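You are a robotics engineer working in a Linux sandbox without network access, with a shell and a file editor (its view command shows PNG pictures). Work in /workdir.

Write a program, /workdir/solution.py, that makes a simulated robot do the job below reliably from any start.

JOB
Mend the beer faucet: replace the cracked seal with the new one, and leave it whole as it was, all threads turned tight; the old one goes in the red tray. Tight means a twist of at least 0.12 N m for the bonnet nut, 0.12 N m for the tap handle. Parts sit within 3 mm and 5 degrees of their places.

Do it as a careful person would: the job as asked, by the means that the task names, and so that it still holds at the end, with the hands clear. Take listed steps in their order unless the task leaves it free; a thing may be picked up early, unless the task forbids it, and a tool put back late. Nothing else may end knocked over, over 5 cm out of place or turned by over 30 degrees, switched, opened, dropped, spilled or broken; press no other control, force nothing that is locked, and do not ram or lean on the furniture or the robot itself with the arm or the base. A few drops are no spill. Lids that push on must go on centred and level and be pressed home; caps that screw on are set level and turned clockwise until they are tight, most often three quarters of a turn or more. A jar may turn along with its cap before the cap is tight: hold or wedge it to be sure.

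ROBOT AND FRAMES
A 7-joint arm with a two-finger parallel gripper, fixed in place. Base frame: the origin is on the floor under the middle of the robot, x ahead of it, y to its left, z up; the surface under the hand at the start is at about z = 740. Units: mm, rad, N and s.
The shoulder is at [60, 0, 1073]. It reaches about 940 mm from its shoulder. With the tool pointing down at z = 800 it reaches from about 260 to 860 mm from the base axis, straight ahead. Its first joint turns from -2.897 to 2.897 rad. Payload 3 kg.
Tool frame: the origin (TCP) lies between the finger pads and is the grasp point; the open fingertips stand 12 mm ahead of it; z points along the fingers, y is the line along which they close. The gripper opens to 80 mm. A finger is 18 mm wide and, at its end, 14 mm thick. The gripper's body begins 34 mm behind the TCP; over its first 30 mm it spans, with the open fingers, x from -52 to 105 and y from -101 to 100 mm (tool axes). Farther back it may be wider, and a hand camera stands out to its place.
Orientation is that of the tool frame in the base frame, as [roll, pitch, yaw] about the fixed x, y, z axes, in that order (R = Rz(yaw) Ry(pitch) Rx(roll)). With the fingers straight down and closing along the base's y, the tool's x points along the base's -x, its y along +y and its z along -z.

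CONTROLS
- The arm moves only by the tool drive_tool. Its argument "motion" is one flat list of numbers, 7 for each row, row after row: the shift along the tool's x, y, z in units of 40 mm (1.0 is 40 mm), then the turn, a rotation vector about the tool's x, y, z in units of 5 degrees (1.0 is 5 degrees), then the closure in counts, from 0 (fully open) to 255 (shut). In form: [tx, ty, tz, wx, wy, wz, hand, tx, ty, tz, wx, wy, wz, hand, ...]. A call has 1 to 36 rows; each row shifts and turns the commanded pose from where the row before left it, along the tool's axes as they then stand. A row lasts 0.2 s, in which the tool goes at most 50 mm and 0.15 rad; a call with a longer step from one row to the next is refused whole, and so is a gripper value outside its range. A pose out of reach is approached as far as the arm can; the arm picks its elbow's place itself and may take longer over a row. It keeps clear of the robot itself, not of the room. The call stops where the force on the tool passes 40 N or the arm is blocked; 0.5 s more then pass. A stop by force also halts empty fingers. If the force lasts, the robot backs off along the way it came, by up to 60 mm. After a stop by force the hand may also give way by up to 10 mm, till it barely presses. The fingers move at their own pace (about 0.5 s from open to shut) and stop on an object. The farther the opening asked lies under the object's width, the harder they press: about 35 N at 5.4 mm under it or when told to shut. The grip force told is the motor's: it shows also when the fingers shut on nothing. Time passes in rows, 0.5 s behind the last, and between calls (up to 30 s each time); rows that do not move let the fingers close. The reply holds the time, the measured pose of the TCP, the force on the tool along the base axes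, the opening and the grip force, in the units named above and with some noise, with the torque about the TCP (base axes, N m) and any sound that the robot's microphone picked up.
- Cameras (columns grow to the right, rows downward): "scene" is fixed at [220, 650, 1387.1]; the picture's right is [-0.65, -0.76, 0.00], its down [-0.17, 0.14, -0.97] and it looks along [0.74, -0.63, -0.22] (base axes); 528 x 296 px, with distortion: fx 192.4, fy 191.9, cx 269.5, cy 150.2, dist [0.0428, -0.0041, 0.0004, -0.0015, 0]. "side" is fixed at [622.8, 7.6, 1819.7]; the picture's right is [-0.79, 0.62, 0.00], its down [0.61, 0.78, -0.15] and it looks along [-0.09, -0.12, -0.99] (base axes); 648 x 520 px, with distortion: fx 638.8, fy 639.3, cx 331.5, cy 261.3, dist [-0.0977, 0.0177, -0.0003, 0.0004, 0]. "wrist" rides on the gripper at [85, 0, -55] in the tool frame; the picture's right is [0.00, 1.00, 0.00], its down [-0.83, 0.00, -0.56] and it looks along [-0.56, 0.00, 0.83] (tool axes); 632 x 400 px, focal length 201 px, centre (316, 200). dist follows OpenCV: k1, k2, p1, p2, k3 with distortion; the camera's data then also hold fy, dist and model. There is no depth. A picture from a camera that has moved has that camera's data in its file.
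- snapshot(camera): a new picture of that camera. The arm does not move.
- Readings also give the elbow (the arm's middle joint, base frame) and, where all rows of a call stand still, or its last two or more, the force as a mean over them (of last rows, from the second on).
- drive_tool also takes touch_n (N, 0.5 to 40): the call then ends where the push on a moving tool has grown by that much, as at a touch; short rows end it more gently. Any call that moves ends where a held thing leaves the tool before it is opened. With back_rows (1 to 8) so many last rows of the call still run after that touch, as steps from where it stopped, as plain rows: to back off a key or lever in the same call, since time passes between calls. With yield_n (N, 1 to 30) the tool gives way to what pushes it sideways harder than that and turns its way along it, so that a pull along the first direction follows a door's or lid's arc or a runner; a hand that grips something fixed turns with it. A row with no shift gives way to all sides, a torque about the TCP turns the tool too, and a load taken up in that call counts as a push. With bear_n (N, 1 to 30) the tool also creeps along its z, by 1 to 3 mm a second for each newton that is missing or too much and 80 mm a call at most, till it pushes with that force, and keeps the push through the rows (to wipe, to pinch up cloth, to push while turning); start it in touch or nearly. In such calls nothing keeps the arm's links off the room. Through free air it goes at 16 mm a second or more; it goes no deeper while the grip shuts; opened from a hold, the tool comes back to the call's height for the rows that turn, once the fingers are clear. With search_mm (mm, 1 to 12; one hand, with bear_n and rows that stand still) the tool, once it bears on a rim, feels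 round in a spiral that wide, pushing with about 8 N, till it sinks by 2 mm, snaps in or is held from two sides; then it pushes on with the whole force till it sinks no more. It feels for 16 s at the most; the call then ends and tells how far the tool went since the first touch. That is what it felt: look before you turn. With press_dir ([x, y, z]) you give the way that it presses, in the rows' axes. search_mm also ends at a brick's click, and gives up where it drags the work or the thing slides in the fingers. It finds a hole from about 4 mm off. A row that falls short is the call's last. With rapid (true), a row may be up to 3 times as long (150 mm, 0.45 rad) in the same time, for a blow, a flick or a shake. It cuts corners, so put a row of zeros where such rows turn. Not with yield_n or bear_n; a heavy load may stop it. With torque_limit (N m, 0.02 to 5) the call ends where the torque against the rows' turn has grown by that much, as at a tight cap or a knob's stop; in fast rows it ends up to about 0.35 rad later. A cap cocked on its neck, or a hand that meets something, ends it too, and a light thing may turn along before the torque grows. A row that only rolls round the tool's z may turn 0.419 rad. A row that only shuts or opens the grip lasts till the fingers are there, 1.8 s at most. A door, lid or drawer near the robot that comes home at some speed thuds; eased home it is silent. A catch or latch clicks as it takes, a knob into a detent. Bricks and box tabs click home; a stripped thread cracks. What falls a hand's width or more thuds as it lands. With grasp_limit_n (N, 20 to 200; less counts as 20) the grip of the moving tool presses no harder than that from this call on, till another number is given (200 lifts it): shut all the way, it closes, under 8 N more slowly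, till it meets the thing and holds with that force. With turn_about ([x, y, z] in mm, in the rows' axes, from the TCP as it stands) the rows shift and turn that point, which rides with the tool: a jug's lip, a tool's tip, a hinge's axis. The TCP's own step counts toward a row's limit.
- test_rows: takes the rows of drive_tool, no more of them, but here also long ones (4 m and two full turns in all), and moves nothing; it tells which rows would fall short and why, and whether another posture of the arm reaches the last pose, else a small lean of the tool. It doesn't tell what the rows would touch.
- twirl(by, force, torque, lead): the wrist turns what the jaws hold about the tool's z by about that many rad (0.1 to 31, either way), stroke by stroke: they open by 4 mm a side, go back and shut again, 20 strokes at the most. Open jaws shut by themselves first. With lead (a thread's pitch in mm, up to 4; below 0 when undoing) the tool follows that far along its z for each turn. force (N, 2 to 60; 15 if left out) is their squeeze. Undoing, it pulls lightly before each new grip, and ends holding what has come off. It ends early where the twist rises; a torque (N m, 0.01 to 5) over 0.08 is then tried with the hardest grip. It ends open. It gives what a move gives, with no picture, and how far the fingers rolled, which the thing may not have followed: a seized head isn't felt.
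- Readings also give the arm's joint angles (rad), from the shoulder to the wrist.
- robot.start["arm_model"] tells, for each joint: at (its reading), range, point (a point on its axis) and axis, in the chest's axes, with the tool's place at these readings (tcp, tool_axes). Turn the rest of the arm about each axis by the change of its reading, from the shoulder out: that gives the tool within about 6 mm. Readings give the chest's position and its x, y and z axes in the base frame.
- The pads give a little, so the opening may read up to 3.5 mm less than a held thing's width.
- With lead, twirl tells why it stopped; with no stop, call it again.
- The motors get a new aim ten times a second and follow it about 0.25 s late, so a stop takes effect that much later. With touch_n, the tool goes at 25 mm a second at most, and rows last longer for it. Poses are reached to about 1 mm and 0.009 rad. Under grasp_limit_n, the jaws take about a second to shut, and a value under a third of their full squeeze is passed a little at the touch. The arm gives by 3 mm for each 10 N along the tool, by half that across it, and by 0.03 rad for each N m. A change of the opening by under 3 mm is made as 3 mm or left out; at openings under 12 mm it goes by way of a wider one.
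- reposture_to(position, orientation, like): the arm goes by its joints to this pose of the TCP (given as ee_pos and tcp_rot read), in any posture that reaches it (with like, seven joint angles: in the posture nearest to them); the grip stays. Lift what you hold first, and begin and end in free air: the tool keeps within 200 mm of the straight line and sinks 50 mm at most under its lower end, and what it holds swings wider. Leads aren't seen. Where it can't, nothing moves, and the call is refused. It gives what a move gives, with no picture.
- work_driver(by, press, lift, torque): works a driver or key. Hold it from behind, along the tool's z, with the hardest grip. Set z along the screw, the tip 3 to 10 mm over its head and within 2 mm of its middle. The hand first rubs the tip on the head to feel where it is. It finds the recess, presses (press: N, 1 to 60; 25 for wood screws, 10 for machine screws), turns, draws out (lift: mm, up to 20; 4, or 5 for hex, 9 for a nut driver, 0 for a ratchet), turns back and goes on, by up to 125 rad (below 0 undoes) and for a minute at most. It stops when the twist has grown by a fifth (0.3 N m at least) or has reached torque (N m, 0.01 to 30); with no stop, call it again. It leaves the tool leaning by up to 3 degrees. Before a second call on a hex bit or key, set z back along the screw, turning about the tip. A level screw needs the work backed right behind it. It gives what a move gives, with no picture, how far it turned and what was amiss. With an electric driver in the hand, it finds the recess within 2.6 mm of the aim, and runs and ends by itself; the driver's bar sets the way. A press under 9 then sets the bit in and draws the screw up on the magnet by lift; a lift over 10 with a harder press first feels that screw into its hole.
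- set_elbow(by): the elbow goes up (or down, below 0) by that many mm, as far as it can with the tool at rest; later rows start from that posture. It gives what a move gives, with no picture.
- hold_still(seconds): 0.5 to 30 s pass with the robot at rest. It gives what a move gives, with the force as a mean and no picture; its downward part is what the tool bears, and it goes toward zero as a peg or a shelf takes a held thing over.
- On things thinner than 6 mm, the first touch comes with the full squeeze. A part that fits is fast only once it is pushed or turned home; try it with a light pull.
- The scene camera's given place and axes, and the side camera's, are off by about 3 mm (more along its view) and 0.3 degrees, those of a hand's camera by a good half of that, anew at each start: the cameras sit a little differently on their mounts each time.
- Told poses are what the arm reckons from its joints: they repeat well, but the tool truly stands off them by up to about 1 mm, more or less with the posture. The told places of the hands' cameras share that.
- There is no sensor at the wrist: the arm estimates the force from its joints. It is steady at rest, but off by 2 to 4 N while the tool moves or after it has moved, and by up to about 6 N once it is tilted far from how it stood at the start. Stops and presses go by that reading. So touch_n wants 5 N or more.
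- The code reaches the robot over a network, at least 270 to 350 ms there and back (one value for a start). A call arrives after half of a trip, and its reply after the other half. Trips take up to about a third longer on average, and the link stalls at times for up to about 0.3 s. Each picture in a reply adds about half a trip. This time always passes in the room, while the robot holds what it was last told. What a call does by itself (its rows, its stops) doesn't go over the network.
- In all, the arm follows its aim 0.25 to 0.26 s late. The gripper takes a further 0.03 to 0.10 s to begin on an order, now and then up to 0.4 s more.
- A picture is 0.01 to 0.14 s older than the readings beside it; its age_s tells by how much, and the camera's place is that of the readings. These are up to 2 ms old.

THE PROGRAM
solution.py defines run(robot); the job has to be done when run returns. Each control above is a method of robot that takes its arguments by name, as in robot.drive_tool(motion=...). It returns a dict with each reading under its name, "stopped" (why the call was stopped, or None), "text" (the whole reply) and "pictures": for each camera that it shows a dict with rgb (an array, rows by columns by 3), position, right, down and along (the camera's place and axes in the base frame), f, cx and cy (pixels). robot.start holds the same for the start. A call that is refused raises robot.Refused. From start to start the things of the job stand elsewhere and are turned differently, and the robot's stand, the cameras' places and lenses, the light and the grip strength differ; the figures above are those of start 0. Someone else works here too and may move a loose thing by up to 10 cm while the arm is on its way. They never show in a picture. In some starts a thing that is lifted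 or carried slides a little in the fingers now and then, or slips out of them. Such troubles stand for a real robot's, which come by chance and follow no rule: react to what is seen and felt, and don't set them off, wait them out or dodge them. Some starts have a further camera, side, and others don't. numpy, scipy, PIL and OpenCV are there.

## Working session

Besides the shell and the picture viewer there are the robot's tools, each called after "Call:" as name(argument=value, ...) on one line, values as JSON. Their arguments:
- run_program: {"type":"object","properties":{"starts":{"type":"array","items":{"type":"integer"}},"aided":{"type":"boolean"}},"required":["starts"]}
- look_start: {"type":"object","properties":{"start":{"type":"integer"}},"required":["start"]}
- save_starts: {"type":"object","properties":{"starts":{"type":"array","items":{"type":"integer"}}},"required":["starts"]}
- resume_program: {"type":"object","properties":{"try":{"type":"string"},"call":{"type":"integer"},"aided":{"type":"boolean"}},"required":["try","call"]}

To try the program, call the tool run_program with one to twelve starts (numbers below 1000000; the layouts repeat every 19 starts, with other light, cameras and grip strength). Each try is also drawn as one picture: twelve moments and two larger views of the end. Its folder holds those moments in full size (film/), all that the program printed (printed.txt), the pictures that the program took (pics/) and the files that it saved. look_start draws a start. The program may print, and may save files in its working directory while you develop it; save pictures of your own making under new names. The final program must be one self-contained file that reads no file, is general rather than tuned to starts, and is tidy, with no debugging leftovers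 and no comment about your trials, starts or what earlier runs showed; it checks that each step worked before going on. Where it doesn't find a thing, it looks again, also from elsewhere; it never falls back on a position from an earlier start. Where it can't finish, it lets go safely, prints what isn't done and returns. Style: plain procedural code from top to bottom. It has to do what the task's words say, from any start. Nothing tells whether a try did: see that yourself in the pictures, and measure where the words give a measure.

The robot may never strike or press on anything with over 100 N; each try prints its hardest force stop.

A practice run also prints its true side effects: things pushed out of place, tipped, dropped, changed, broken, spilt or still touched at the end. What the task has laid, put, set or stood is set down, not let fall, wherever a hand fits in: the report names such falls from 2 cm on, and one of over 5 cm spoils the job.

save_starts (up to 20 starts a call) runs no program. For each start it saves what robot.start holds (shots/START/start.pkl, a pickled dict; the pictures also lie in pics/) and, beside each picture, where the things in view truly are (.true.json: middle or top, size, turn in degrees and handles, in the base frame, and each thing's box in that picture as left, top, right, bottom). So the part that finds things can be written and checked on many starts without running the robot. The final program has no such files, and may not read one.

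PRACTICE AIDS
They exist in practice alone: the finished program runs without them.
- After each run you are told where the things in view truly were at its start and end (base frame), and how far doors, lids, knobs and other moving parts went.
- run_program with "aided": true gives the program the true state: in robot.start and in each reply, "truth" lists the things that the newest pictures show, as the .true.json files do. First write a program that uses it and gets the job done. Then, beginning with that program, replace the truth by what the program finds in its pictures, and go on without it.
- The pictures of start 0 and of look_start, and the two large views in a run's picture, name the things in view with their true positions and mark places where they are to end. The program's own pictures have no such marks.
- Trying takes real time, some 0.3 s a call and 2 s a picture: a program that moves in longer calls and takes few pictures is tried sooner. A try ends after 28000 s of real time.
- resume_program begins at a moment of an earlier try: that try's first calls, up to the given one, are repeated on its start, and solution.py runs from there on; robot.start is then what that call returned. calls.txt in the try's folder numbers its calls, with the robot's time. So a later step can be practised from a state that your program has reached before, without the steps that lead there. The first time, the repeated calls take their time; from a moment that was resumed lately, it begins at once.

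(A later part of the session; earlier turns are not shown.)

```bash
cd /workdir; ls runs; for d in runs/01[4-7]*; do echo $d; grep -v "^    t" $d/printed.txt | grep -v LOOK | tr '\n' ';' | cut -c1-2500; echo; done
```

```text
002_start1
003_start8
004_start8
005_start8
006_start8
007_start8
008_start8
009_start8
010_start8
011_start8
012_start8
013_start8
014_start0
014_start11
014_start3
014_start7
runs/014_start0
HANDLE OFF;  stroke 0 3.5 rise 0.0 pull 9.8;  stroke 1 7.0 rise 0.0 pull 9.1;  stroke 2 10.5 rise 0.0 pull 7.9;  stroke 3 14.0 rise 0.0 pull 8.4;  stroke 4 17.5 rise 0.0 pull 9.5;  stroke 5 21.0 rise 3.3 pull 3.1;NUT OFF;  stroke 0 3.4 rise 0.0 pull 8.5;  stroke 1 6.7 rise 0.0 pull 8.6;  stroke 2 10.0 rise 0.0 pull 10.0;  stroke 3 13.4 rise 0.0 pull 9.5;  stroke 4 16.7 rise 0.0 pull 8.9;  stroke 5 20.0 rise 0.0 pull 8.7;  stroke 6 23.3 rise 0.0 pull 9.4;  stroke 7 26.7 rise 0.0 pull 7.5;  stroke 8 30.0 rise 0.0 pull 8.4;  stroke 9 33.3 rise 0.0 pull 8.0;  stroke 10 36.7 rise 0.0 pull 7.7;  stroke 11 40.0 rise 2.9 pull 3.2;OLD SEAL;NEW SEAL;NUT ON;  stroke 0 3.1;  stroke 1 6.1;  stroke 2 9.2;  stroke 3 12.3;  stroke 4 15.3;  stroke 5 18.4;  stroke 6 21.5;  stroke 7 22.1;HANDLE ON;  stroke 0 3.4;  stroke 1 6.7;  stroke 2 10.1;  stroke 3 13.4;  stroke 4 16.8;  stroke 5 18.3;

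runs/014_start11
HANDLE OFF;  stroke 0 3.6 rise 0.0 pull 9.1;  stroke 1 7.2 rise 0.1 pull 7.8;  stroke 2 10.7 rise 0.0 pull 10.8;  stroke 3 14.3 rise 0.0 pull 11.0;  stroke 4 17.9 rise 0.0 pull 10.6;  stroke 5 21.4 rise 4.0 pull 0.3;NUT OFF;  stroke 0 3.8 rise 0.0 pull 10.7;  stroke 1 7.0 rise 0.0 pull 10.3;  stroke 2 10.3 rise 0.0 pull 10.7;  stroke 3 13.5 rise 0.0 pull 11.4;  stroke 4 16.8 rise 0.0 pull 11.6;  stroke 5 20.1 rise 0.0 pull 11.6;  stroke 6 23.3 rise 0.1 pull 10.6;  stroke 7 26.6 rise 0.0 pull 12.4;  stroke 8 29.9 rise 0.0 pull 11.2;  stroke 9 33.2 rise 0.0 pull 7.8;  stroke 10 36.4 rise 0.0 pull 8.0;  stroke 11 39.7 rise 3.3 pull 3.4;OLD SEAL;NEW SEAL;NUT ON;  stroke 0 2.9;  stroke 1 5.9;  stroke 2 8.9;  stroke 3 11.9;  stroke 4 14.8;  stroke 5 17.8;  stroke 6 20.8;  stroke 7 23.8;  stroke 8 26.9;  stroke 9 29.9;  stroke 10 32.9;  stroke 11 34.3;HANDLE ON;  stroke 0 3.1;  stroke 1 5.6;

runs/014_start3

runs/014_start7
HANDLE OFF;  stroke 0 3.6 rise 0.0 pull 6.8;  stroke 1 7.0 rise 0.3 pull 7.3;  stroke 2 10.4 rise 0.1 pull 7.4;  stroke 3 13.7 rise 0.1 pull 6.3;  stroke 4 17.1 rise 0.0 pull 7.7;  stroke 5 20.5 rise 2.7 pull 5.1;  stroke 6 23.9 rise 2.9 pull 1.5;NUT OFF;  stroke 0 3.5 rise 0.0 pull 6.3;  stroke 1 6.8 rise 0.0 pull 6.6;  stroke 2 10.1 rise 0.0 pull 7.2;  stroke 3 13.5 rise 0.0 pull 7.3;  stroke 4 16.8 rise 0.0 pull 7.4;  stroke 5 20.1 rise 0.0 pull 6.9;  stroke 6 23.4 rise 0.0 pull 7.5;  stroke 7 26.8 rise 0.0 pull 6.9;  stroke 8 30.1 rise 0.0 pull 7.0;  stroke 9 33.4 rise 0.0 pull 7.5;  stroke 10 36.7 rise 0.1 pull 7.5;  stroke 11 40.1 rise 3.3 pull 1.8;OLD SEAL;NEW SEAL;NUT ON;  stroke 0 3.0;  stroke 1 6.1;  stroke 2 9.1;  stroke 3 12.2;  stroke 4 15.2;  stroke 5 18.3;  stroke 6 21.3;  stroke 7 24.4;  stroke 8 27.4;  stroke 9 30.4;  stroke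 10 33.5;  stroke 11 34.7;HANDLE ON;  stroke 0 3.2;  stroke 1 6.3;  stroke 2 9.5;  stroke 3 12.6;  stroke 4 15.8;  stroke 5 17.7;
```

```bash
cd /workdir; ls; cat aided.py
```

```text
aided.py
body.py
lib.py
mg.py
mont.py
ortho.py
pics
runs
shots
solution.py
start0
v
import json
from types import SimpleNamespace
import numpy as np
from scipy.spatial.transform import Rotation as Rot

UP = np.array([0.0, 0.0, 1.0])
SHOULDER = np.array([60.0, 0.0])

def wrap(a, mid=0.0):
    return (a - mid + np.pi) % (2 * np.pi) - np.pi + mid
def unit(a):
    return np.array([np.cos(a), np.sin(a), 0.0])
def at(p, z):
    return np.array([p[0], p[1], z], float)
def bearing(p):
    return np.arctan2(p[1] - SHOULDER[1], p[0] - SHOULDER[0])
def radius(p):
    return np.hypot(*(p[:2] - SHOULDER))
def spin(v):
    return Rot.from_rotvec(v).as_matrix()
def heading(R):
    return np.arctan2(-R[0, 1], R[1, 1])
def facing(head, lean=0.0):
    return spin(head * UP) @ spin([0.0, -lean, 0.0]) @ np.diag([-1.0, 1.0, -1.0])
def counts(width):
    return float(np.clip(255.0 * (1 - width / 80.0), 0, 255))

def note(bot, r):
    bot.last = r
    bot.p = np.array(r["ee_pos"], float)
    bot.R = Rot.from_euler("xyz", r["tcp_rot"]).as_matrix()
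    bot.q7 = r["joint angles"][6]
    extra = {k: v for k, v in r.items() if k not in ('t','ee_pos','tcp_rot','ft_force','torque','grip_width','gripper_force','stopped','text','truth','pictures','joint angles','elbow','chest position','chest axes', "joints allow a turn about the tool's z of", "arm_model", "mean force") and not k.startswith("stopped in")}
    print(f"    t{r['t']} p{r['ee_pos']} r{r['tcp_rot']} F{r['ft_force']} Tz{r['torque'][2]} w{r['grip_width']} g{r['gripper_force']} q7 {bot.q7} {(r['stopped'] or '')[:70]} {extra or ''}")
    return r

def drive(bot, rows, **opts):
    for i in range(0, len(rows), 36):
        r = note(bot, bot.robot.drive_tool(motion=[float(x) for row in rows[i:i + 36] for x in row], **opts))
        if r["stopped"]:
            break
    return r

def move(bot, p, R=None, step=35.0, **opts):
    R = bot.R if R is None else R
    h0 = wrap(heading(bot.R), bearing(bot.p) - bot.q7)
    h1 = h0 if R is bot.R else wrap(heading(R), bearing(p) + 0.9)
    L0, L1 = spin(-h0 * UP) @ bot.R, spin(-h1 * UP) @ R
    rv = Rot.from_matrix(L0.T @ L1).as_rotvec()
    n = int(max(1, np.ceil(np.linalg.norm(p - bot.p) / step), np.ceil((np.linalg.norm(rv) + abs(h1 - h0)) / 0.145)))
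    rows, Ra = [], bot.R
    for i in range(1, n + 1):
        Rb = spin((h0 + (h1 - h0) * i / n) * UP) @ L0 @ spin(rv * i / n)
        rows.append([*(Ra.T @ (p - bot.p) / n / 40), *(np.degrees(Rot.from_matrix(Ra.T @ Rb).as_rotvec()) / 5), bot.hand])
        Ra = Rb
    r = drive(bot, rows, **opts)
    if "out of reach" in r["text"]: raise RuntimeError("reach")
    return r

def shift_row(bot, d):
    return [*(bot.R.T @ d / 40), 0, 0, 0, bot.hand]
def hand_row(bot, width):
    bot.hand = counts(width)
    return [0, 0, 0, 0, 0, 0, bot.hand]
def roll_rows(bot, a, per=0.41):
    n = int(max(1, np.ceil(abs(a) / per)))
    return [[0, 0, 0, 0, 0, np.degrees(a / n) / 5, bot.hand]] * n

def settle(bot, p, R=None, tol=0.5, **kw):
    move(bot, p, R, **kw)
    for _ in range(4):
        e = p - bot.p
        if np.hypot(*e[:2]) < tol and abs(e[2]) < 0.8:
            break
        drive(bot, [shift_row(bot, 0.7 * e)])

def jaws(bot, width, **o):
    return drive(bot, [hand_row(bot, width)], **o)

def look(bot, tag, *names):
    r = bot.robot.snapshot(camera="wrist")
    bot.n += 1
    with open("log.jsonl", "a") as f:
        f.write(json.dumps(dict(n=bot.n, tag=tag, p=bot.p.tolist(), R=bot.R.tolist(), w=bot.last["grip_width"], truth=r["truth"])) + "\n")
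    for t in r["truth"]:
        bot.truth[t["name"]] = t
        if t["name"] in names:
            print("  LOOK", bot.n, tag, t["name"], t["centre"], "tilt", t["tilt"], "in hand", np.round(bot.R.T @ (np.array(t["centre"]) - bot.p), 1))
    return r

def where(bot, name):
    return np.array(bot.truth[name]["centre"], float)

def unscrew(bot, axis, z, width, pitch, name):
    settle(bot, at(axis, z), facing(bearing(axis) - 0.4), step=15)
    look(bot, "before unscrew", name)
    total = 0
    for k in range(16):
        a = -3.2 - bot.q7 if k == 0 else -3.6
        rows = []
        if k:
            rows += [shift_row(bot, -4 * UP), hand_row(bot, width + 14)] + roll_rows(bot, 0.4 - bot.q7)
            drive(bot, rows)
            z += pitch * 3.6 / 2 / np.pi
            move(bot, at(axis, z), facing(heading(bot.R)))
        rows = [hand_row(bot, 0)] + roll_rows(bot, -3.2 - bot.q7)
        total += 3.2 + bot.q7
        drive(bot, rows, grasp_limit_n=200)
        z0, f0 = bot.p[2], bot.last["ft_force"][2]
        drive(bot, [shift_row(bot, 2 * UP)] * 2)
        rise, pull = bot.p[2] - z0, f0 - bot.last["ft_force"][2]
        print("  stroke", k, round(total, 1), "rise", round(rise, 1), "pull", round(pull, 1))
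        if rise > 2.5 and pull < 5:
            return
    raise RuntimeError("not off")

def screw(bot, axis, width, pitch, name, zmin):
    z = bot.p[2]
    total = 0
    for k in range(16):
        drive(bot, [hand_row(bot, width + 14)] + roll_rows(bot, -3.2 - bot.q7))
        move(bot, at(axis, z), facing(heading(bot.R)))
        z = max(zmin, z - pitch * 3.6 / 2 / np.pi)
        q = bot.q7
        drive(bot, [hand_row(bot, 0), shift_row(bot, -1.0 * UP)], grasp_limit_n=200)
        r = drive(bot, roll_rows(bot, 0.4 - bot.q7), torque_limit=0.25)
        total += bot.q7 - q
        print("  stroke", k, round(total, 1))
        if r["stopped"]:
            break
    drive(bot, [hand_row(bot, width + 14)] + roll_rows(bot, -1.0 - bot.q7))
    move(bot, at(axis, z), facing(heading(bot.R)))
    jaws(bot, 0)
    for i in range(4):
        drive(bot, roll_rows(bot, 0.05))
    jaws(bot, width + 20)
    look(bot, "screwed", name)

def held(bot, name, tag):
    look(bot, tag, name)
    if bot.last["grip_width"] < 5:
        raise RuntimeError("lost " + name)

def set_down(bot, spot, R, z, width, name):
    move(bot, at(spot, bot.p[2]), R); held(bot, name, "carried")
    move(bot, at(spot, z + 16), R); held(bot, name, "lowered")
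    move(bot, at(spot, z - 6), R, step=1.5, touch_n=6)
    jaws(bot, width + 20)
    move(bot, bot.p + 45 * UP, step=15)
    look(bot, "set", name)

def pick(bot, name, head, dz, width, limit):
    for _ in range(3):
        c = where(bot, name)
        lean = np.clip((radius(c) - 760) / 200, 0, 0.3)
        R = facing(bearing(c) if lean else head, lean)
        bot.hand = counts(width + 22)
        move(bot, at(c - 20 * unit(bearing(c)), 940), R); look(bot, "high", name)
        c = where(bot, name)
        move(bot, c + dz * UP - 45 * R[:, 2], R); look(bot, "hover", name)
        if np.linalg.norm(c - where(bot, name)) < 3:
            break
    settle(bot, c - dz * R[:, 2] + (1.5 * UP if lean else 0), R, step=15); look(bot, "at", name)
    jaws(bot, 0, grasp_limit_n=limit); held(bot, name, "gripped")
    move(bot, bot.p + 25 * UP - (10 * unit(bearing(c)) if lean else 0), step=10); held(bot, name, "lifted")
    return R

def put_on(bot, axis, name, R, half, depth):
    c = bot.p - where(bot, name)
    move(bot, at(bot.p - 20 * unit(bearing(bot.p)), 898 + half + c[2] + 25)); held(bot, name, "raised")
    move(bot, at(axis, 898 + half + 22) + c, R); held(bot, name, "over stem")
    c = bot.p - where(bot, name)
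    settle(bot, at(axis, 898 + half + 3) + c, R); held(bot, name, "at stem")
    move(bot, bot.p - (depth + 8) * UP, step=2, touch_n=8); held(bot, name, "on stem")

def run(robot):
    bot = SimpleNamespace(robot=robot, hand=0.0, n=0, truth={t["name"]: t for t in robot.start["truth"]})
    note(bot, robot.start)
    axis = at(where(bot, "bonnet nut"), 0)
    front = np.radians(bot.truth["bonnet nut"]["yaw"] + 90)
    f, l = unit(front), unit(front + np.pi / 2)
    b = bearing(axis)
    for s in (-130, 130):
        move(bot, at(axis - 110 * unit(b) + s * unit(b + np.pi / 2), 1110), facing(b, -0.25)); look(bot, "survey")
    move(bot, at(axis, 1020), facing(b)); look(bot, "above")
    for h in (2.9, 1.35, -0.2):
        move(bot, at(axis, 985), facing(b + h)); look(bot, "ring")
    seal = where(bot, "new seal")
    spots = [axis + u * f + v * l for u in range(-170, -40, 10) for v in range(-130, 300, 10) if (u <= -130 or v >= 190)]
    spots = [s for s in spots if 340 < radius(s) < 740]
    def far(others):
        return max(spots, key=lambda s: min(np.hypot(*(s - o)[:2]) for o in others))
    hspot = far([seal]); nspot = far([seal, hspot])
    R0 = facing(front)
    print("HANDLE OFF")
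    bot.hand = counts(50)
    unscrew(bot, axis, 948, 26, 1.6, "tap handle")
    move(bot, bot.p + 30 * UP, step=8); held(bot, "tap handle", "off")
    move(bot, bot.p + 0, R0); held(bot, "tap handle", "turned")
    set_down(bot, hspot, R0, 808, 26, "tap handle")
    move(bot, at(bot.p, 930))
    print("NUT OFF")
    for h in (2.9, 1.35, -0.2):
        move(bot, at(axis, 925), facing(b + h)); look(bot, "stem ring")
    unscrew(bot, axis, 867, 27, 1.5, "bonnet nut")
    move(bot, at(bot.p, 930), step=8); held(bot, "bonnet nut", "off")
    move(bot, bot.p + 0, R0); held(bot, "bonnet nut", "turned")
    set_down(bot, nspot, R0, 762, 27, "bonnet nut")
    move(bot, at(bot.p, 930))
    print("OLD SEAL")
    move(bot, at(axis, 925), R0); look(bot, "old seal", "cracked seal")
    bot.hand = counts(36)
    settle(bot, at(axis, 868.5), R0, step=15)
    jaws(bot, 0, grasp_limit_n=20); held(bot, "cracked seal", "gripped")
    move(bot, at(bot.p, 925), step=6); held(bot, "cracked seal", "off")
    set_down(bot, np.array(bot.truth["faucet scrap"]["top"]), R0, 757, 18, "cracked seal")
    move(bot, at(bot.p, 930)); look(bot, "tray", "cracked seal")
    print("NEW SEAL")
    R = pick(bot, "new seal", front, 9, 18, 20)
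    put_on(bot, axis, "new seal", R, 4, 43)
    jaws(bot, 36)
    move(bot, at(bot.p, 930), step=15); look(bot, "seated", "new seal")
    print("NUT ON")
    pick(bot, "bonnet nut", front, 10, 27, 200)
    put_on(bot, axis, "bonnet nut", R0, 10.5, 43)
    screw(bot, axis, 27, 1.5, "bonnet nut", 866.5)
    move(bot, at(bot.p, 940), step=15); look(bot, "nut done", "bonnet nut")
    print("HANDLE ON")
    pick(bot, "tap handle", front, 25, 26, 200)
    put_on(bot, axis, "tap handle", R0, 41, 12)
    screw(bot, axis, 26, 1.6, "tap handle", 946)
    move(bot, at(bot.p, 1000), step=15); look(bot, "done", "tap handle", "bonnet nut")
    move(bot, at(axis - 60 * f, 1000), R0); look(bot, "done", "tap handle", "bonnet nut")
```

```bash
cd /workdir; ls runs; wc runs/014_start7/printed.txt; grep -n -i "force\|stop" runs/014_start7/printed.txt | head -40; cat mg.py ortho.py
```

```text
002_start1
003_start8
004_start8
005_start8
006_start8
007_start8
008_start8
009_start8
010_start8
011_start8
012_start8
013_start8
014_start0
014_start11
014_start3
014_start7
  343  6067 37771 runs/014_start7/printed.txt
52:    t96.2 p[216.4, 470.1, 805.6] r[-3.14, 0.002, -2.358] F[-0.8, -3.5, 1.0] Tz-0.07 w25.9 g35.7 q7 0.435 stopped in row 14: the force on the tool changed by as much as was ask 
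129:    t233.2 p[75.0, 611.2, 761.5] r[-3.141, 0.0, -2.358] F[-0.8, -1.2, 1.3] Tz0.06 w27.0 g35.6 q7 0.698 stopped in row 15: the force on the tool changed by as much as was ask 
147:    t257.4 p[375.3, 495.4, 757.2] r[-3.138, 0.0, -2.355] F[0.3, -2.5, -0.1] Tz-0.01 w17.4 g17.6 q7 0.082 stopped in row 14: the force on the tool changed by as much as was ask 
158:    t270.2 p[131.3, 796.6, 760.9] r[3.141, 0.209, -1.663] F[2.2, -0.2, 2.5] Tz0.11 w38.4 g0.1 q7 0.009 stopped in row 3: the force on the tool passed its limit at 40 N (the  {'stops so far': '1, the hardest at 40 N'}
159:    t271.3 p[131.2, 797.6, 761.0] r[3.141, 0.208, -1.661] F[1.3, -3.8, 2.4] Tz0.17 w38.4 g0.0 q7 0.009  {'stops so far': '1, the hardest at 40 N'}
160:    t272.3 p[131.6, 798.2, 761.2] r[3.141, 0.208, -1.661] F[0.2, -2.5, 3.2] Tz0.09 w38.5 g0.2 q7 0.007  {'stops so far': '1, the hardest at 40 N'}
161:    t273.3 p[131.6, 798.1, 761.2] r[3.141, 0.209, -1.663] F[0.5, -2.9, 4.7] Tz0.11 w38.5 g0.2 q7 0.007  {'stops so far': '1, the hardest at 40 N'}
162:    t274.3 p[131.6, 798.1, 761.2] r[3.141, 0.209, -1.663] F[0.5, -2.8, 4.6] Tz0.11 w38.4 g0.0 q7 0.007  {'stops so far': '1, the hardest at 40 N'}
164:    t276.8 p[131.8, 798.1, 761.3] r[3.141, 0.209, -1.663] F[-1.1, -2.3, 4.9] Tz0.04 w17.5 g17.2 q7 0.007  {'stops so far': '1, the hardest at 40 N'}
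166:    t278.7 p[131.6, 787.7, 783.4] r[3.141, 0.209, -1.663] F[-0.7, -0.3, -2.6] Tz0.04 w17.5 g17.3 q7 0.007  {'stops so far': '1, the hardest at 40 N'}
168:    t281.1 p[128.9, 768.0, 938.0] r[3.141, 0.208, -1.661] F[-0.7, -0.9, -2.1] Tz0.01 w17.5 g17.1 q7 0.016  {'stops so far': '1, the hardest at 40 N'}
170:    t283.4 p[244.1, 678.9, 937.0] r[-3.141, 0.215, -1.662] F[-1.6, -0.2, -0.9] Tz-0.06 w17.5 g17.1 q7 -0.218  {'stops so far': '1, the hardest at 40 N'}
172:    t284.9 p[244.3, 678.6, 916.0] r[-3.14, 0.218, -1.662] F[-0.4, -0.1, -1.0] Tz0.08 w17.5 g17.9 q7 -0.218  {'stops so far': '1, the hardest at 40 N'}
174:    t291.5 p[244.2, 679.2, 870.1] r[-3.14, 0.218, -1.66] F[0.2, -1.7, 0.3] Tz0.04 w17.5 g17.5 q7 -0.216 stopped in row 26: the force on the tool changed by as much as was ask {'stops so far': '1, the hardest at 40 N'}
176:    t293.2 p[244.2, 679.2, 870.0] r[-3.138, 0.218, -1.66] F[0.8, -1.8, -0.1] Tz0.04 w35.5 g0.1 q7 -0.216  {'stops so far': '1, the hardest at 40 N'}
177:    t294.9 p[244.5, 678.4, 929.3] r[-3.138, 0.218, -1.66] F[1.8, 0.1, -2.1] Tz0.01 w35.5 g0.1 q7 -0.209  {'stops so far': '1, the hardest at 40 N'}
180:    t297.6 p[74.8, 591.5, 940.3] r[3.14, 0.002, -2.363] F[1.7, -1.0, -0.8] Tz-0.03 w49.5 g0.1 q7 0.761  {'stops so far': '1, the hardest at 40 N'}
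182:    t299.7 p[74.8, 610.6, 804.3] r[-3.138, -0.004, -2.349] F[1.2, -1.9, 1.3] Tz0.02 w49.5 g0.1 q7 0.728  {'stops so far': '1, the hardest at 40 N'}
184:    t301.6 p[74.7, 611.8, 761.1] r[3.14, 0.005, -2.358] F[1.8, -1.0, 1.0] Tz0.0 w49.5 g0.0 q7 0.738  {'stops so far': '1, the hardest at 40 N'}
185:    t302.6 p[74.9, 610.9, 760.4] r[3.14, 0.005, -2.358] F[0.6, -1.1, -0.8] Tz0.04 w49.5 g0.0 q7 0.74  {'stops so far': '1, the hardest at 40 N'}
187:    t304.3 p[74.9, 610.8, 760.3] r[-3.141, 0.005, -2.358] F[0.6, -1.2, -0.8] Tz0.04 w27.0 g36.5 q7 0.74  {'stops so far': '1, the hardest at 40 N'}
189:    t306.3 p[75.0, 611.3, 784.9] r[-3.141, 0.005, -2.358] F[0.2, -2.1, -2.0] Tz-0.12 w27.0 g36.1 q7 0.742  {'stops so far': '1, the hardest at 40 N'}
191:    t308.7 p[75.8, 590.8, 942.9] r[-3.141, 0.005, -2.36] F[-0.3, -1.0, -2.1] Tz-0.05 w27.0 g35.5 q7 0.759  {'stops so far': '1, the hardest at 40 N'}
193:    t311.4 p[241.8, 682.3, 939.5] r[3.141, 0.0, -2.354] F[0.2, -3.6, -0.7] Tz0.03 w26.8 g36.7 q7 0.487  {'stops so far': '1, the hardest at 40 N'}
195:    t312.9 p[243.7, 681.4, 923.4] r[3.14, -0.002, -2.356] F[0.5, -1.5, -0.9] Tz-0.1 w26.8 g36.1 q7 0.483  {'stops so far': '1, the hardest at 40 N'}
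196:    t313.9 p[242.1, 681.2, 921.5] r[3.14, -0.002, -2.354] F[0.7, -1.2, -0.3] Tz-0.1 w26.8 g35.7 q7 0.485  {'stops so far': '1, the hardest at 40 N'}
197:    t314.9 p[243.3, 680.5, 922.3] r[3.14, -0.003, -2.356] F[1.7, -1.2, -1.8] Tz0.03 w26.8 g36.4 q7 0.483  {'stops so far': '1, the hardest at 40 N'}
198:    t315.9 p[242.2, 681.1, 922.4] r[3.14, -0.002, -2.354] F[1.2, -0.6, -1.5] Tz-0.06 w26.8 g36.2 q7 0.485  {'stops so far': '1, the hardest at 40 N'}
199:    t317.0 p[242.8, 681.9, 921.9] r[3.14, -0.002, -2.354] F[0.6, 0.0, -1.1] Tz-0.08 w26.8 g35.6 q7 0.485  {'stops so far': '1, the hardest at 40 N'}
201:    t323.2 p[242.8, 681.5, 876.1] r[3.14, -0.002, -2.356] F[-0.4, -1.0, 0.1] Tz0.01 w26.7 g36.0 q7 0.471 stopped in row 25: the force on the tool changed by as much as was ask {'stops so far': '1, the hardest at 40 N'}
203:    t326.9 p[243.1, 681.9, 876.3] r[-3.14, 0.002, 1.318] F[-0.3, -1.3, -1.3] Tz-0.05 w40.7 g0.1 q7 -2.894  {'stops so far': '1, the hardest at 40 N'}
204:    t327.9 p[243.6, 681.5, 875.7] r[-3.138, 0.002, 1.313] F[0.0, -1.0, -0.6] Tz-0.02 w40.7 g0.0 q7 -2.89  {'stops so far': '1, the hardest at 40 N'}
205:    t329.3 p[243.7, 681.4, 875.9] r[-3.14, 0.002, 1.313] F[-0.1, -1.6, 1.4] Tz-0.06 w26.7 g36.1 q7 -2.89  {'stops so far': '1, the hardest at 40 N'}
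206:    t331.9 p[244.3, 683.6, 875.1] r[3.14, 0.003, -1.977] F[1.6, 4.2, -0.7] Tz-0.05 w26.7 g35.7 q7 0.122  {'stops so far': '1, the hardest at 40 N'}
208:    t335.5 p[243.8, 681.1, 875.4] r[-3.14, -0.002, 1.351] F[1.5, -0.9, 0.0] Tz-0.05 w40.7 g0.1 q7 -2.916  {'stops so far': '1, the hardest at 40 N'}
209:    t336.5 p[244.0, 682.1, 874.1] r[-3.138, -0.002, 1.351] F[1.2, -2.1, -0.5] Tz-0.01 w40.7 g0.1 q7 -2.916  {'stops so far': '1, the hardest at 40 N'}
210:    t337.9 p[243.8, 682.1, 874.3] r[-3.14, -0.002, 1.351] F[0.7, -1.8, 1.8] Tz-0.02 w27.3 g36.3 q7 -2.916  {'stops so far': '1, the hardest at 40 N'}
211:    t340.6 p[243.7, 682.5, 873.3] r[3.14, 0.0, -1.972] F[-1.4, -0.9, -0.1] Tz0.07 w27.3 g36.0 q7 0.126  {'stops so far': '1, the hardest at 40 N'}
213:    t343.6 p[243.8, 682.7, 872.8] r[-3.138, 0.002, 1.363] F[0.2, -1.6, -0.5] Tz-0.05 w41.3 g0.1 q7 -2.932  {'stops so far': '1, the hardest at 40 N'}
214:    t344.6 p[244.7, 682.0, 875.5] r[3.141, -0.002, 1.358] F[-0.4, -2.0, -1.3] Tz0.01 w41.3 g0.1 q7 -2.925  {'stops so far': '1, the hardest at 40 N'}
import sys, cv2, numpy as np
# usage: mg.py out scale cols [x0,y0,x1,y1] files...
out, sc, cols = sys.argv[1], float(sys.argv[2]), int(sys.argv[3])
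fs = sys.argv[4:]; crop=None
if ',' in fs[0]: crop=[int(x) for x in fs[0].split(',')]; fs=fs[1:]
ims=[]
for f in fs:
    im=cv2.imread(f)
    if crop: im=im[crop[1]:crop[3],crop[0]:crop[2]]
    im=cv2.resize(im,None,fx=sc,fy=sc,interpolation=cv2.INTER_CUBIC)
    if ims: im=cv2.resize(im,ims[0].shape[1::-1])
    cv2.putText(im,'/'.join([f.split('/')[-3][-11:],f.split('/')[-1][:-4]]) if f.count('/')>1 else f,(3,14),0,0.45,(0,255,255),1)
    ims.append(im)
while len(ims)%cols: ims.append(np.zeros_like(ims[0]))
cv2.imwrite(out,np.vstack([np.hstack(ims[j:j+cols]) for j in range(0,len(ims),cols)]))
import pickle, numpy as np, cv2, json
def project(pic, P):
    d=P-pic['position']; z=d@pic['along']; x=d@pic['right']/z; y=d@pic['down']/z
    if 'dist' in pic:
        k1,k2,p1,p2,k3=pic['dist']; r2=x*x+y*y; s=1+k1*r2+k2*r2*r2+k3*r2**3
        x,y=x*s+2*p1*x*y+p2*(r2+2*x*x), y*s+p1*(r2+2*y*y)+2*p2*x*y
    return np.stack([pic['f']*x+pic['cx'],pic.get('fy',pic['f'])*y+pic['cy']],-1)
ims=[]
for i in range(19):
    s=pickle.load(open(f'shots/{i}/start.pkl','rb')); t={x['name']:x for x in json.load(open(f'shots/{i}/pics/000_side.true.json'))['things']}
    c=np.array(t['bonnet nut']['centre']); a=np.radians(t['bonnet nut']['yaw']+90); f=np.array([np.cos(a),np.sin(a),0]); l=np.array([-f[1],f[0],0])
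    sd=np.array(t['new seal']['centre'])-c
    print(i,'seal f,l',round(sd@f),round(sd@l),'shoulder f,l',round((np.array([60,0,0])-c)@f),round((np.array([60,0,0])-c)@l))
    if i in (0,3,5,7,10,16):
        F,L=np.meshgrid(np.arange(400,-300,-1.5),np.arange(500,-450,-1.5),indexing='ij')
        P=c*[1,1,0]+F[...,None]*f+L[...,None]*l+[0,0,740]
        uv=project(s['pictures']['side'],P).astype(np.float32)
        im=cv2.remap(s['pictures']['side']['rgb'],uv[...,0],uv[...,1],cv2.INTER_LINEAR)[...,::-1].copy()
        for v in range(-200,400,100): cv2.line(im,(0,int((400-v)/1.5)),(999,int((400-v)/1.5)),(255,255,0) if v else (0,0,255),1)
        for v in range(-400,500,100): cv2.line(im,(int((500-v)/1.5),0),(int((500-v)/1.5),999),(255,255,0) if v else (0,0,255),1)
        ims.append(im)
cv2.imwrite('v/a.png',np.vstack([np.hstack(ims[:3]),np.hstack(ims[3:])]))
```

```bash
cd /workdir; sed -n 150,166p runs/014_start7/printed.txt | cut -c1-260; for s in 0 7 11; do echo == $s; grep LOOK runs/014_start$s/printed.txt | awk '{$1="";print}' | sed 's/\[[0-9. ,-]*\] tilt/tilt/' | cut -c1-90; done
```

```text
  LOOK 27 set cracked seal [374.0, 497.0, 748.0] tilt 0 in hand [-0.1  2.6 53.8]
    t262.3 p[376.2, 494.0, 930.0] r[-3.138, 0.0, -2.355] F[-0.7, -1.2, 0.2] Tz-0.12 w38.4 g0.1 q7 0.162  
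  LOOK 28 tray cracked seal [374.0, 497.0, 748.0] tilt 0 in hand [ -0.6   4.3 182. ]
NEW SEAL
    t265.8 p[130.1, 780.3, 942.7] r[3.136, 0.215, -1.658] F[0.4, -3.2, 0.0] Tz0.04 w38.4 g0.0 q7 0.007  
  LOOK 29 high new seal [132.0, 800.0, 750.0] tilt 0 in hand [ 21.8  -1.3 192.5]
    t268.1 p[131.5, 791.1, 803.5] r[3.138, 0.223, -1.665] F[0.5, -0.9, -0.9] Tz0.11 w38.4 g0.1 q7 0.005  
  LOOK 30 hover new seal [132.0, 800.0, 750.0] tilt 0 in hand [ 3.1  0.1 54.1]
    t270.2 p[131.3, 796.6, 760.9] r[3.141, 0.209, -1.663] F[2.2, -0.2, 2.5] Tz0.11 w38.4 g0.1 q7 0.009 stopped in row 3: the force on the tool passed its limit at 40 N (the  {'stops so far': '1, the hardest at 40 N'}
    t271.3 p[131.2, 797.6, 761.0] r[3.141, 0.208, -1.661] F[1.3, -3.8, 2.4] Tz0.17 w38.4 g0.0 q7 0.009  {'stops so far': '1, the hardest at 40 N'}
    t272.3 p[131.6, 798.2, 761.2] r[3.141, 0.208, -1.661] F[0.2, -2.5, 3.2] Tz0.09 w38.5 g0.2 q7 0.007  {'stops so far': '1, the hardest at 40 N'}
    t273.3 p[131.6, 798.1, 761.2] r[3.141, 0.209, -1.663] F[0.5, -2.9, 4.7] Tz0.11 w38.5 g0.2 q7 0.007  {'stops so far': '1, the hardest at 40 N'}
    t274.3 p[131.6, 798.1, 761.2] r[3.141, 0.209, -1.663] F[0.5, -2.8, 4.6] Tz0.11 w38.4 g0.0 q7 0.007  {'stops so far': '1, the hardest at 40 N'}
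  LOOK 31 at new seal [132.0, 801.0, 750.0] tilt 0 in hand [-0.5 -0.1 11.6]
    t276.8 p[131.8, 798.1, 761.3] r[3.141, 0.209, -1.663] F[-1.1, -2.3, 4.9] Tz0.04 w17.5 g17.2 q7 0.007  {'stops so far': '1, the hardest at 40 N'}
  LOOK 32 gripped new seal [132.0, 801.0, 750.0] tilt 0 in hand [-0.5  0.1 11.7]
    t278.7 p[131.6, 787.7, 783.4] r[3.141, 0.209, -1.663] F[-0.7, -0.3, -2.6] Tz0.04 w17.5 g17.3 q7 0.007  {'stops so far': '1, the hardest at 40 N'}
== 0
 7 before unscrew tap handle tilt 0 in hand [-0.4 -0.1 25.1]
 8 off tap handle tilt 0 in hand [ 0.7 0.3 24.2]
 9 turned tap handle tilt 0 in hand [ 0.2 0.3 24.1]
 10 carried tap handle tilt 0 in hand [-0.6 0.8 24.5]
 11 lowered tap handle tilt 0 in hand [ 0.4 -0.2 24. ]
 12 set tap handle tilt 0 in hand [-0.1 -0.1 69.5]
 16 before unscrew bonnet nut tilt 0 in hand [-0. 0.1 9.6]
 17 off bonnet nut tilt 0 in hand [ 0.5 -0.1 11.4]
 18 turned bonnet nut tilt 0 in hand [-0.2 0.8 11.3]
 19 carried bonnet nut tilt 1 in hand [ 0.1 0.4 11.3]
 20 lowered bonnet nut tilt 0 in hand [ 0. -0.5 11.9]
 21 set bonnet nut tilt 0 in hand [-0.9 0.1 56.5]
 22 old seal cracked seal tilt 0 in hand [ 0.4 -1.2 64.4]
 23 gripped cracked seal tilt 0 in hand [0.6 0.1 9.1]
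 24 off cracked seal tilt 0 in hand [1. 0.2 9.8]
 25 carried cracked seal tilt 0 in hand [1. 0.1 8.3]
 26 lowered cracked seal tilt 0 in hand [ 1.1 -0.1 8.5]
 27 set cracked seal tilt 0 in hand [ 0.4 1.2 53.6]
 28 tray cracked seal tilt 0 in hand [ 0.6 0.9 182.5]
 29 high new seal tilt 0 in hand [-13.7 15.7 190.4]
 30 hover new seal tilt 0 in hand [-0.2 -0.7 53.1]
 31 at new seal tilt 0 in hand [-0.4 -0.5 9.7]
 32 gripped new seal tilt 6 in hand [0.7 0.3 8.6]
 33 lifted new seal tilt 6 in hand [0.5 0.1 8.5]
 34 raised new seal tilt 6 in hand [0.1 0.7 7.9]
 35 over stem new seal tilt 6 in hand [-0.6 -0.5 8.6]
 36 at stem new seal tilt 6 in hand [0.6 0.3 9.2]
 37 on stem new seal tilt 2 in hand [ 1.1 -0.1 8.8]
 38 seated new seal tilt 0 in hand [ 0.3 0. 70.3]
 39 high bonnet nut tilt 0 in hand [ -8.8 17.8 188.6]
 40 hover bonnet nut tilt 0 in hand [ 7.6 65.2 55.5]
 41 high bonnet nut tilt 0 in hand [ -8.9 18.8 189.7]
 42 hover bonnet nut tilt 0 in hand [-0.1 -1.3 55. ]
 43 at bonnet nut tilt 0 in hand [-0.2 0.3 10.6]
 44 gripped bonnet nut tilt 0 in hand [-0.5 0.3 9.3]
 45 lifted bonnet nut tilt 0 in hand [-0.5 0. 9.3]
 46 raised bonnet nut tilt 0 in hand [-0.9 0.4 9.4]
 47 over stem bonnet nut tilt 1 in hand [-1.1 0.2 9.4]
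 48 at stem bonnet nut tilt 0 in hand [-1. 0.1 10.1]
 49 on stem bonnet nut tilt 0 in hand [-0.9 -0.2 9.5]
 50 screwed bonnet nut tilt 0 in hand [-0.1 0.1 9. ]
 51 nut done bonnet nut tilt 0 in hand [-0.4 -0. 79.2]
 52 high tap handle tilt 0 in hand [-18.6 9. 160.1]
 53 hover tap handle tilt 0 in hand [ 1.3 0.1 70.3]
 54 at tap handle tilt 0 in hand [-0.2 -0.3 25.1]
 55 gripped tap handle tilt 0 in hand [-0.2 -0.3 25.1]
 56 lifted tap handle tilt 0 in hand [-0.5 0.1 24.8]
 57 raised tap handle tilt 0 in hand [-0.4 0.7 25.5]
 58 over stem tap handle tilt 0 in hand [ 0.2 0.1 26. ]
 59 at stem tap handle tilt 0 in hand [ 0.2 -0.3 25.7]
 60 on stem tap handle tilt 0 in hand [ 0.1 -0.2 25.5]
 61 screwed tap handle tilt 0 in hand [-0.5 0. 24.1]
 62 done bonnet nut tilt 0 in hand [ -1.6 0.2 140.8]
 62 done tap handle tilt 0 in hand [-1.2 0.1 76.8]
 63 done bonnet nut tilt 0 in hand [-59.8 -0.2 139.5]
 63 done tap handle tilt 0 in hand [-59.7 -0.1 75.5]
== 7
 7 before unscrew tap handle tilt 0 in hand [ 0.1 0.2 25.4]
 8 off tap handle tilt 1 in hand [-0. -0.1 24.5]
 9 turned tap handle tilt 1 in hand [ 0.5 0.5 24.3]
 10 carried tap handle tilt 1 in hand [-0.8 0.5 23.9]
 11 lowered tap handle tilt 1 in hand [ 0.3 0.6 24.2]
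 12 set tap handle tilt 0 in hand [ 0. 1. 69.2]
 16 before unscrew bonnet nut tilt 0 in hand [ 0.1 -0.3 9.9]
 17 off bonnet nut tilt 1 in hand [-0.6 -0.1 11.1]
 18 turned bonnet nut tilt 0 in hand [-0.1 0.1 10.8]
 19 carried bonnet nut tilt 0 in hand [-0.1 -0.1 11.2]
 20 lowered bonnet nut tilt 0 in hand [ 0.4 -0.2 11.3]
 21 set bonnet nut tilt 0 in hand [ 0.1 0.5 55.9]
 22 old seal cracked seal tilt 0 in hand [ 0.3 -1.2 67.4]
 23 gripped cracked seal tilt 0 in hand [-0.3 0.3 9.2]
 24 off cracked seal tilt 0 in hand [-0. -0.3 9.6]
 25 carried cracked seal tilt 0 in hand [-0.1 -0.1 9.1]
 26 lowered cracked seal tilt 0 in hand [0.1 0.4 9.4]
 27 set cracked seal tilt 0 in hand [-0.1 2.6 53.8]
 28 tray cracked seal tilt 0 in hand [ -0.6 4.3 182. ]
 29 high new seal tilt 0 in hand [ 21.8 -1.3 192.5]
 30 hover new seal tilt 0 in hand [ 3.1 0.1 54.1]
 31 at new seal tilt 0 in hand [-0.5 -0.1 11.6]
 32 gripped new seal tilt 0 in hand [-0.5 0.1 11.7]
 33 lifted new seal tilt 0 in hand [-0.8 0.9 11.8]
 34 raised new seal tilt 0 in hand [-0.9 0.2 10.4]
 35 over stem new seal tilt 0 in hand [-0.7 0.4 11.4]
 36 at stem new seal tilt 1 in hand [ 0.1 0.5 11.2]
 37 on stem new seal tilt 0 in hand [-0.3 0.5 11.4]
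 38 seated new seal tilt 0 in hand [11.7 1.1 69.4]
 39 high bonnet nut tilt 0 in hand [-13.5 13.4 190.3]
 40 hover bonnet nut tilt 0 in hand [-0.6 0.3 54.3]
 41 at bonnet nut tilt 0 in hand [-0.1 -0. 10.4]
 42 gripped bonnet nut tilt 0 in hand [-0.2 0.1 10.3]
 43 lifted bonnet nut tilt 0 in hand [-1.2 -0.2 9.9]
 44 raised bonnet nut tilt 0 in hand [-0.9 0.7 9.9]
 45 over stem bonnet nut tilt 0 in hand [-1.3 -0.4 10.5]
 46 at stem bonnet nut tilt 0 in hand [-0.2 -0.1 9.9]
 47 on stem bonnet nut tilt 0 in hand [-0.5 0.2 10.1]
 48 screwed bonnet nut tilt 0 in hand [-0.5 0.7 8.9]
 49 nut done bonnet nut tilt 0 in hand [-1.3 0.9 82.8]
 50 high tap handle tilt 0 in hand [-17.8 7.3 159.2]
 51 hover tap handle tilt 0 in hand [-0.6 1.4 69.8]
 52 at tap handle tilt 0 in hand [-0.7 -0.1 25.1]
 53 gripped tap handle tilt 0 in hand [ 0.1 -0. 25.4]
 54 lifted tap handle tilt 0 in hand [-1.2 -0.5 24.5]
 55 raised tap handle tilt 0 in hand [-0.4 0. 25. ]
 56 over stem tap handle tilt 0 in hand [ 0.4 -0.9 26.3]
 57 at stem tap handle tilt 0 in hand [-0.3 0.3 25.4]
 58 on stem tap handle tilt 0 in hand [-0.4 0.6 26. ]
 59 screwed tap handle tilt 0 in hand [-1.1 0.3 25.7]
 60 done bonnet nut tilt 0 in hand [ -0.2 0.2 143.2]
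 60 done tap handle tilt 0 in hand [-0.3 0.3 77.2]
 61 done bonnet nut tilt 0 in hand [-60.2 1.9 142.5]
 61 done tap handle tilt 0 in hand [-60.1 2. 76.5]
== 11
 7 before unscrew tap handle tilt 0 in hand [ 0.6 0.1 24.9]
 8 off tap handle tilt 1 in hand [ 0.2 -0. 23.9]
 9 turned tap handle tilt 0 in hand [-0.2 0.4 24. ]
 10 carried tap handle tilt 0 in hand [ 0.1 0.1 23.7]
 11 lowered tap handle tilt 0 in hand [-0.4 0.4 23.9]
 12 set tap handle tilt 0 in hand [-0.4 -0.3 68.7]
 16 before unscrew bonnet nut tilt 0 in hand [-0.2 -0.6 10.4]
 17 off bonnet nut tilt 0 in hand [ 1. -0.4 11.1]
 18 turned bonnet nut tilt 0 in hand [ 0.4 0.2 11.4]
 19 carried bonnet nut tilt 1 in hand [ 0.7 0.8 11.5]
 20 lowered bonnet nut tilt 1 in hand [ 0.3 -0.4 11.2]
 21 set bonnet nut tilt 0 in hand [-0.1 0.1 57.1]
 22 old seal cracked seal tilt 0 in hand [ 0.3 0.8 66.3]
 23 gripped cracked seal tilt 0 in hand [-0.2 -0.2 9.6]
 24 off cracked seal tilt 0 in hand [-0.9 0.6 9.3]
 25 carried cracked seal tilt 0 in hand [-0.7 1. 9. ]
 26 lowered cracked seal tilt 0 in hand [-0.3 -0.5 8.5]
 27 set cracked seal tilt 0 in hand [-1.1 0.3 53.8]
 28 tray cracked seal tilt 0 in hand [ -0.6 -0.6 182.4]
 29 high new seal tilt 0 in hand [-15. 13.9 195.9]
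 30 hover new seal tilt 0 in hand [-1.2 0.1 53.3]
 31 at new seal tilt 0 in hand [ 0.1 -0.1 8.5]
 32 gripped new seal tilt 0 in hand [ 0.1 -0.1 8.5]
 33 lifted new seal tilt 0 in hand [ 0.6 -0.2 8.6]
 34 raised new seal tilt 0 in hand [-0. 0.4 8.5]
 35 over stem new seal tilt 0 in hand [0.3 0.2 8.2]
 36 at stem new seal tilt 0 in hand [0.2 0.1 8.7]
 37 on stem new seal tilt 0 in hand [ 0.4 -0.3 8.7]
 38 seated new seal tilt 0 in hand [ 0.6 0.7 70.7]
 39 high bonnet nut tilt 0 in hand [-11. 17.4 190.6]
 40 hover bonnet nut tilt 0 in hand [-0.9 -0.8 55.1]
 41 at bonnet nut tilt 0 in hand [-0.2 0.1 9.8]
 42 gripped bonnet nut tilt 0 in hand [-0.3 0. 8.7]
 43 lifted bonnet nut tilt 0 in hand [0.4 0.2 8.7]
 44 raised bonnet nut tilt 0 in hand [-0.2 0.1 8.6]
 45 over stem bonnet nut tilt 0 in hand [ 0.2 -0. 8.7]
 46 at stem bonnet nut tilt 0 in hand [ 0.1 -0.4 9.1]
 47 on stem bonnet nut tilt 0 in hand [ 0.1 -0.2 8.8]
 48 screwed bonnet nut tilt 0 in hand [-0.3 -0.1 9.4]
 49 nut done bonnet nut tilt 0 in hand [-0.4 -1.1 82.6]
 50 high tap handle tilt 0 in hand [ -9.1 19.7 157.6]
 51 hover tap handle tilt 0 in hand [ 0.9 -1.7 71. ]
 52 at tap handle tilt 0 in hand [ 0.2 -0.9 25.7]
 53 gripped tap handle tilt 0 in hand [ 0.2 0.3 25.6]
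 54 lifted tap handle tilt 0 in hand [ 0.3 -0.6 26.3]
 55 raised tap handle tilt 0 in hand [ 0.8 0.6 25.7]
 56 over stem tap handle tilt 0 in hand [-0.4 -0.7 25.5]
 57 at stem tap handle tilt 0 in hand [-0.2 -0.5 25.1]
 58 on stem tap handle tilt 0 in hand [-0.3 0.2 25.7]
 59 screwed tap handle tilt 0 in hand [-1.3 -0.2 24.6]
 60 done bonnet nut tilt 0 in hand [ -1.9 0.7 143.8]
 60 done tap handle tilt 0 in hand [-1.9 0.2 73.8]
 61 done bonnet nut tilt 0 in hand [-59.9 0.6 142.9]
 61 done tap handle tilt 0 in hand [-59.7 0.8 72.9]
```

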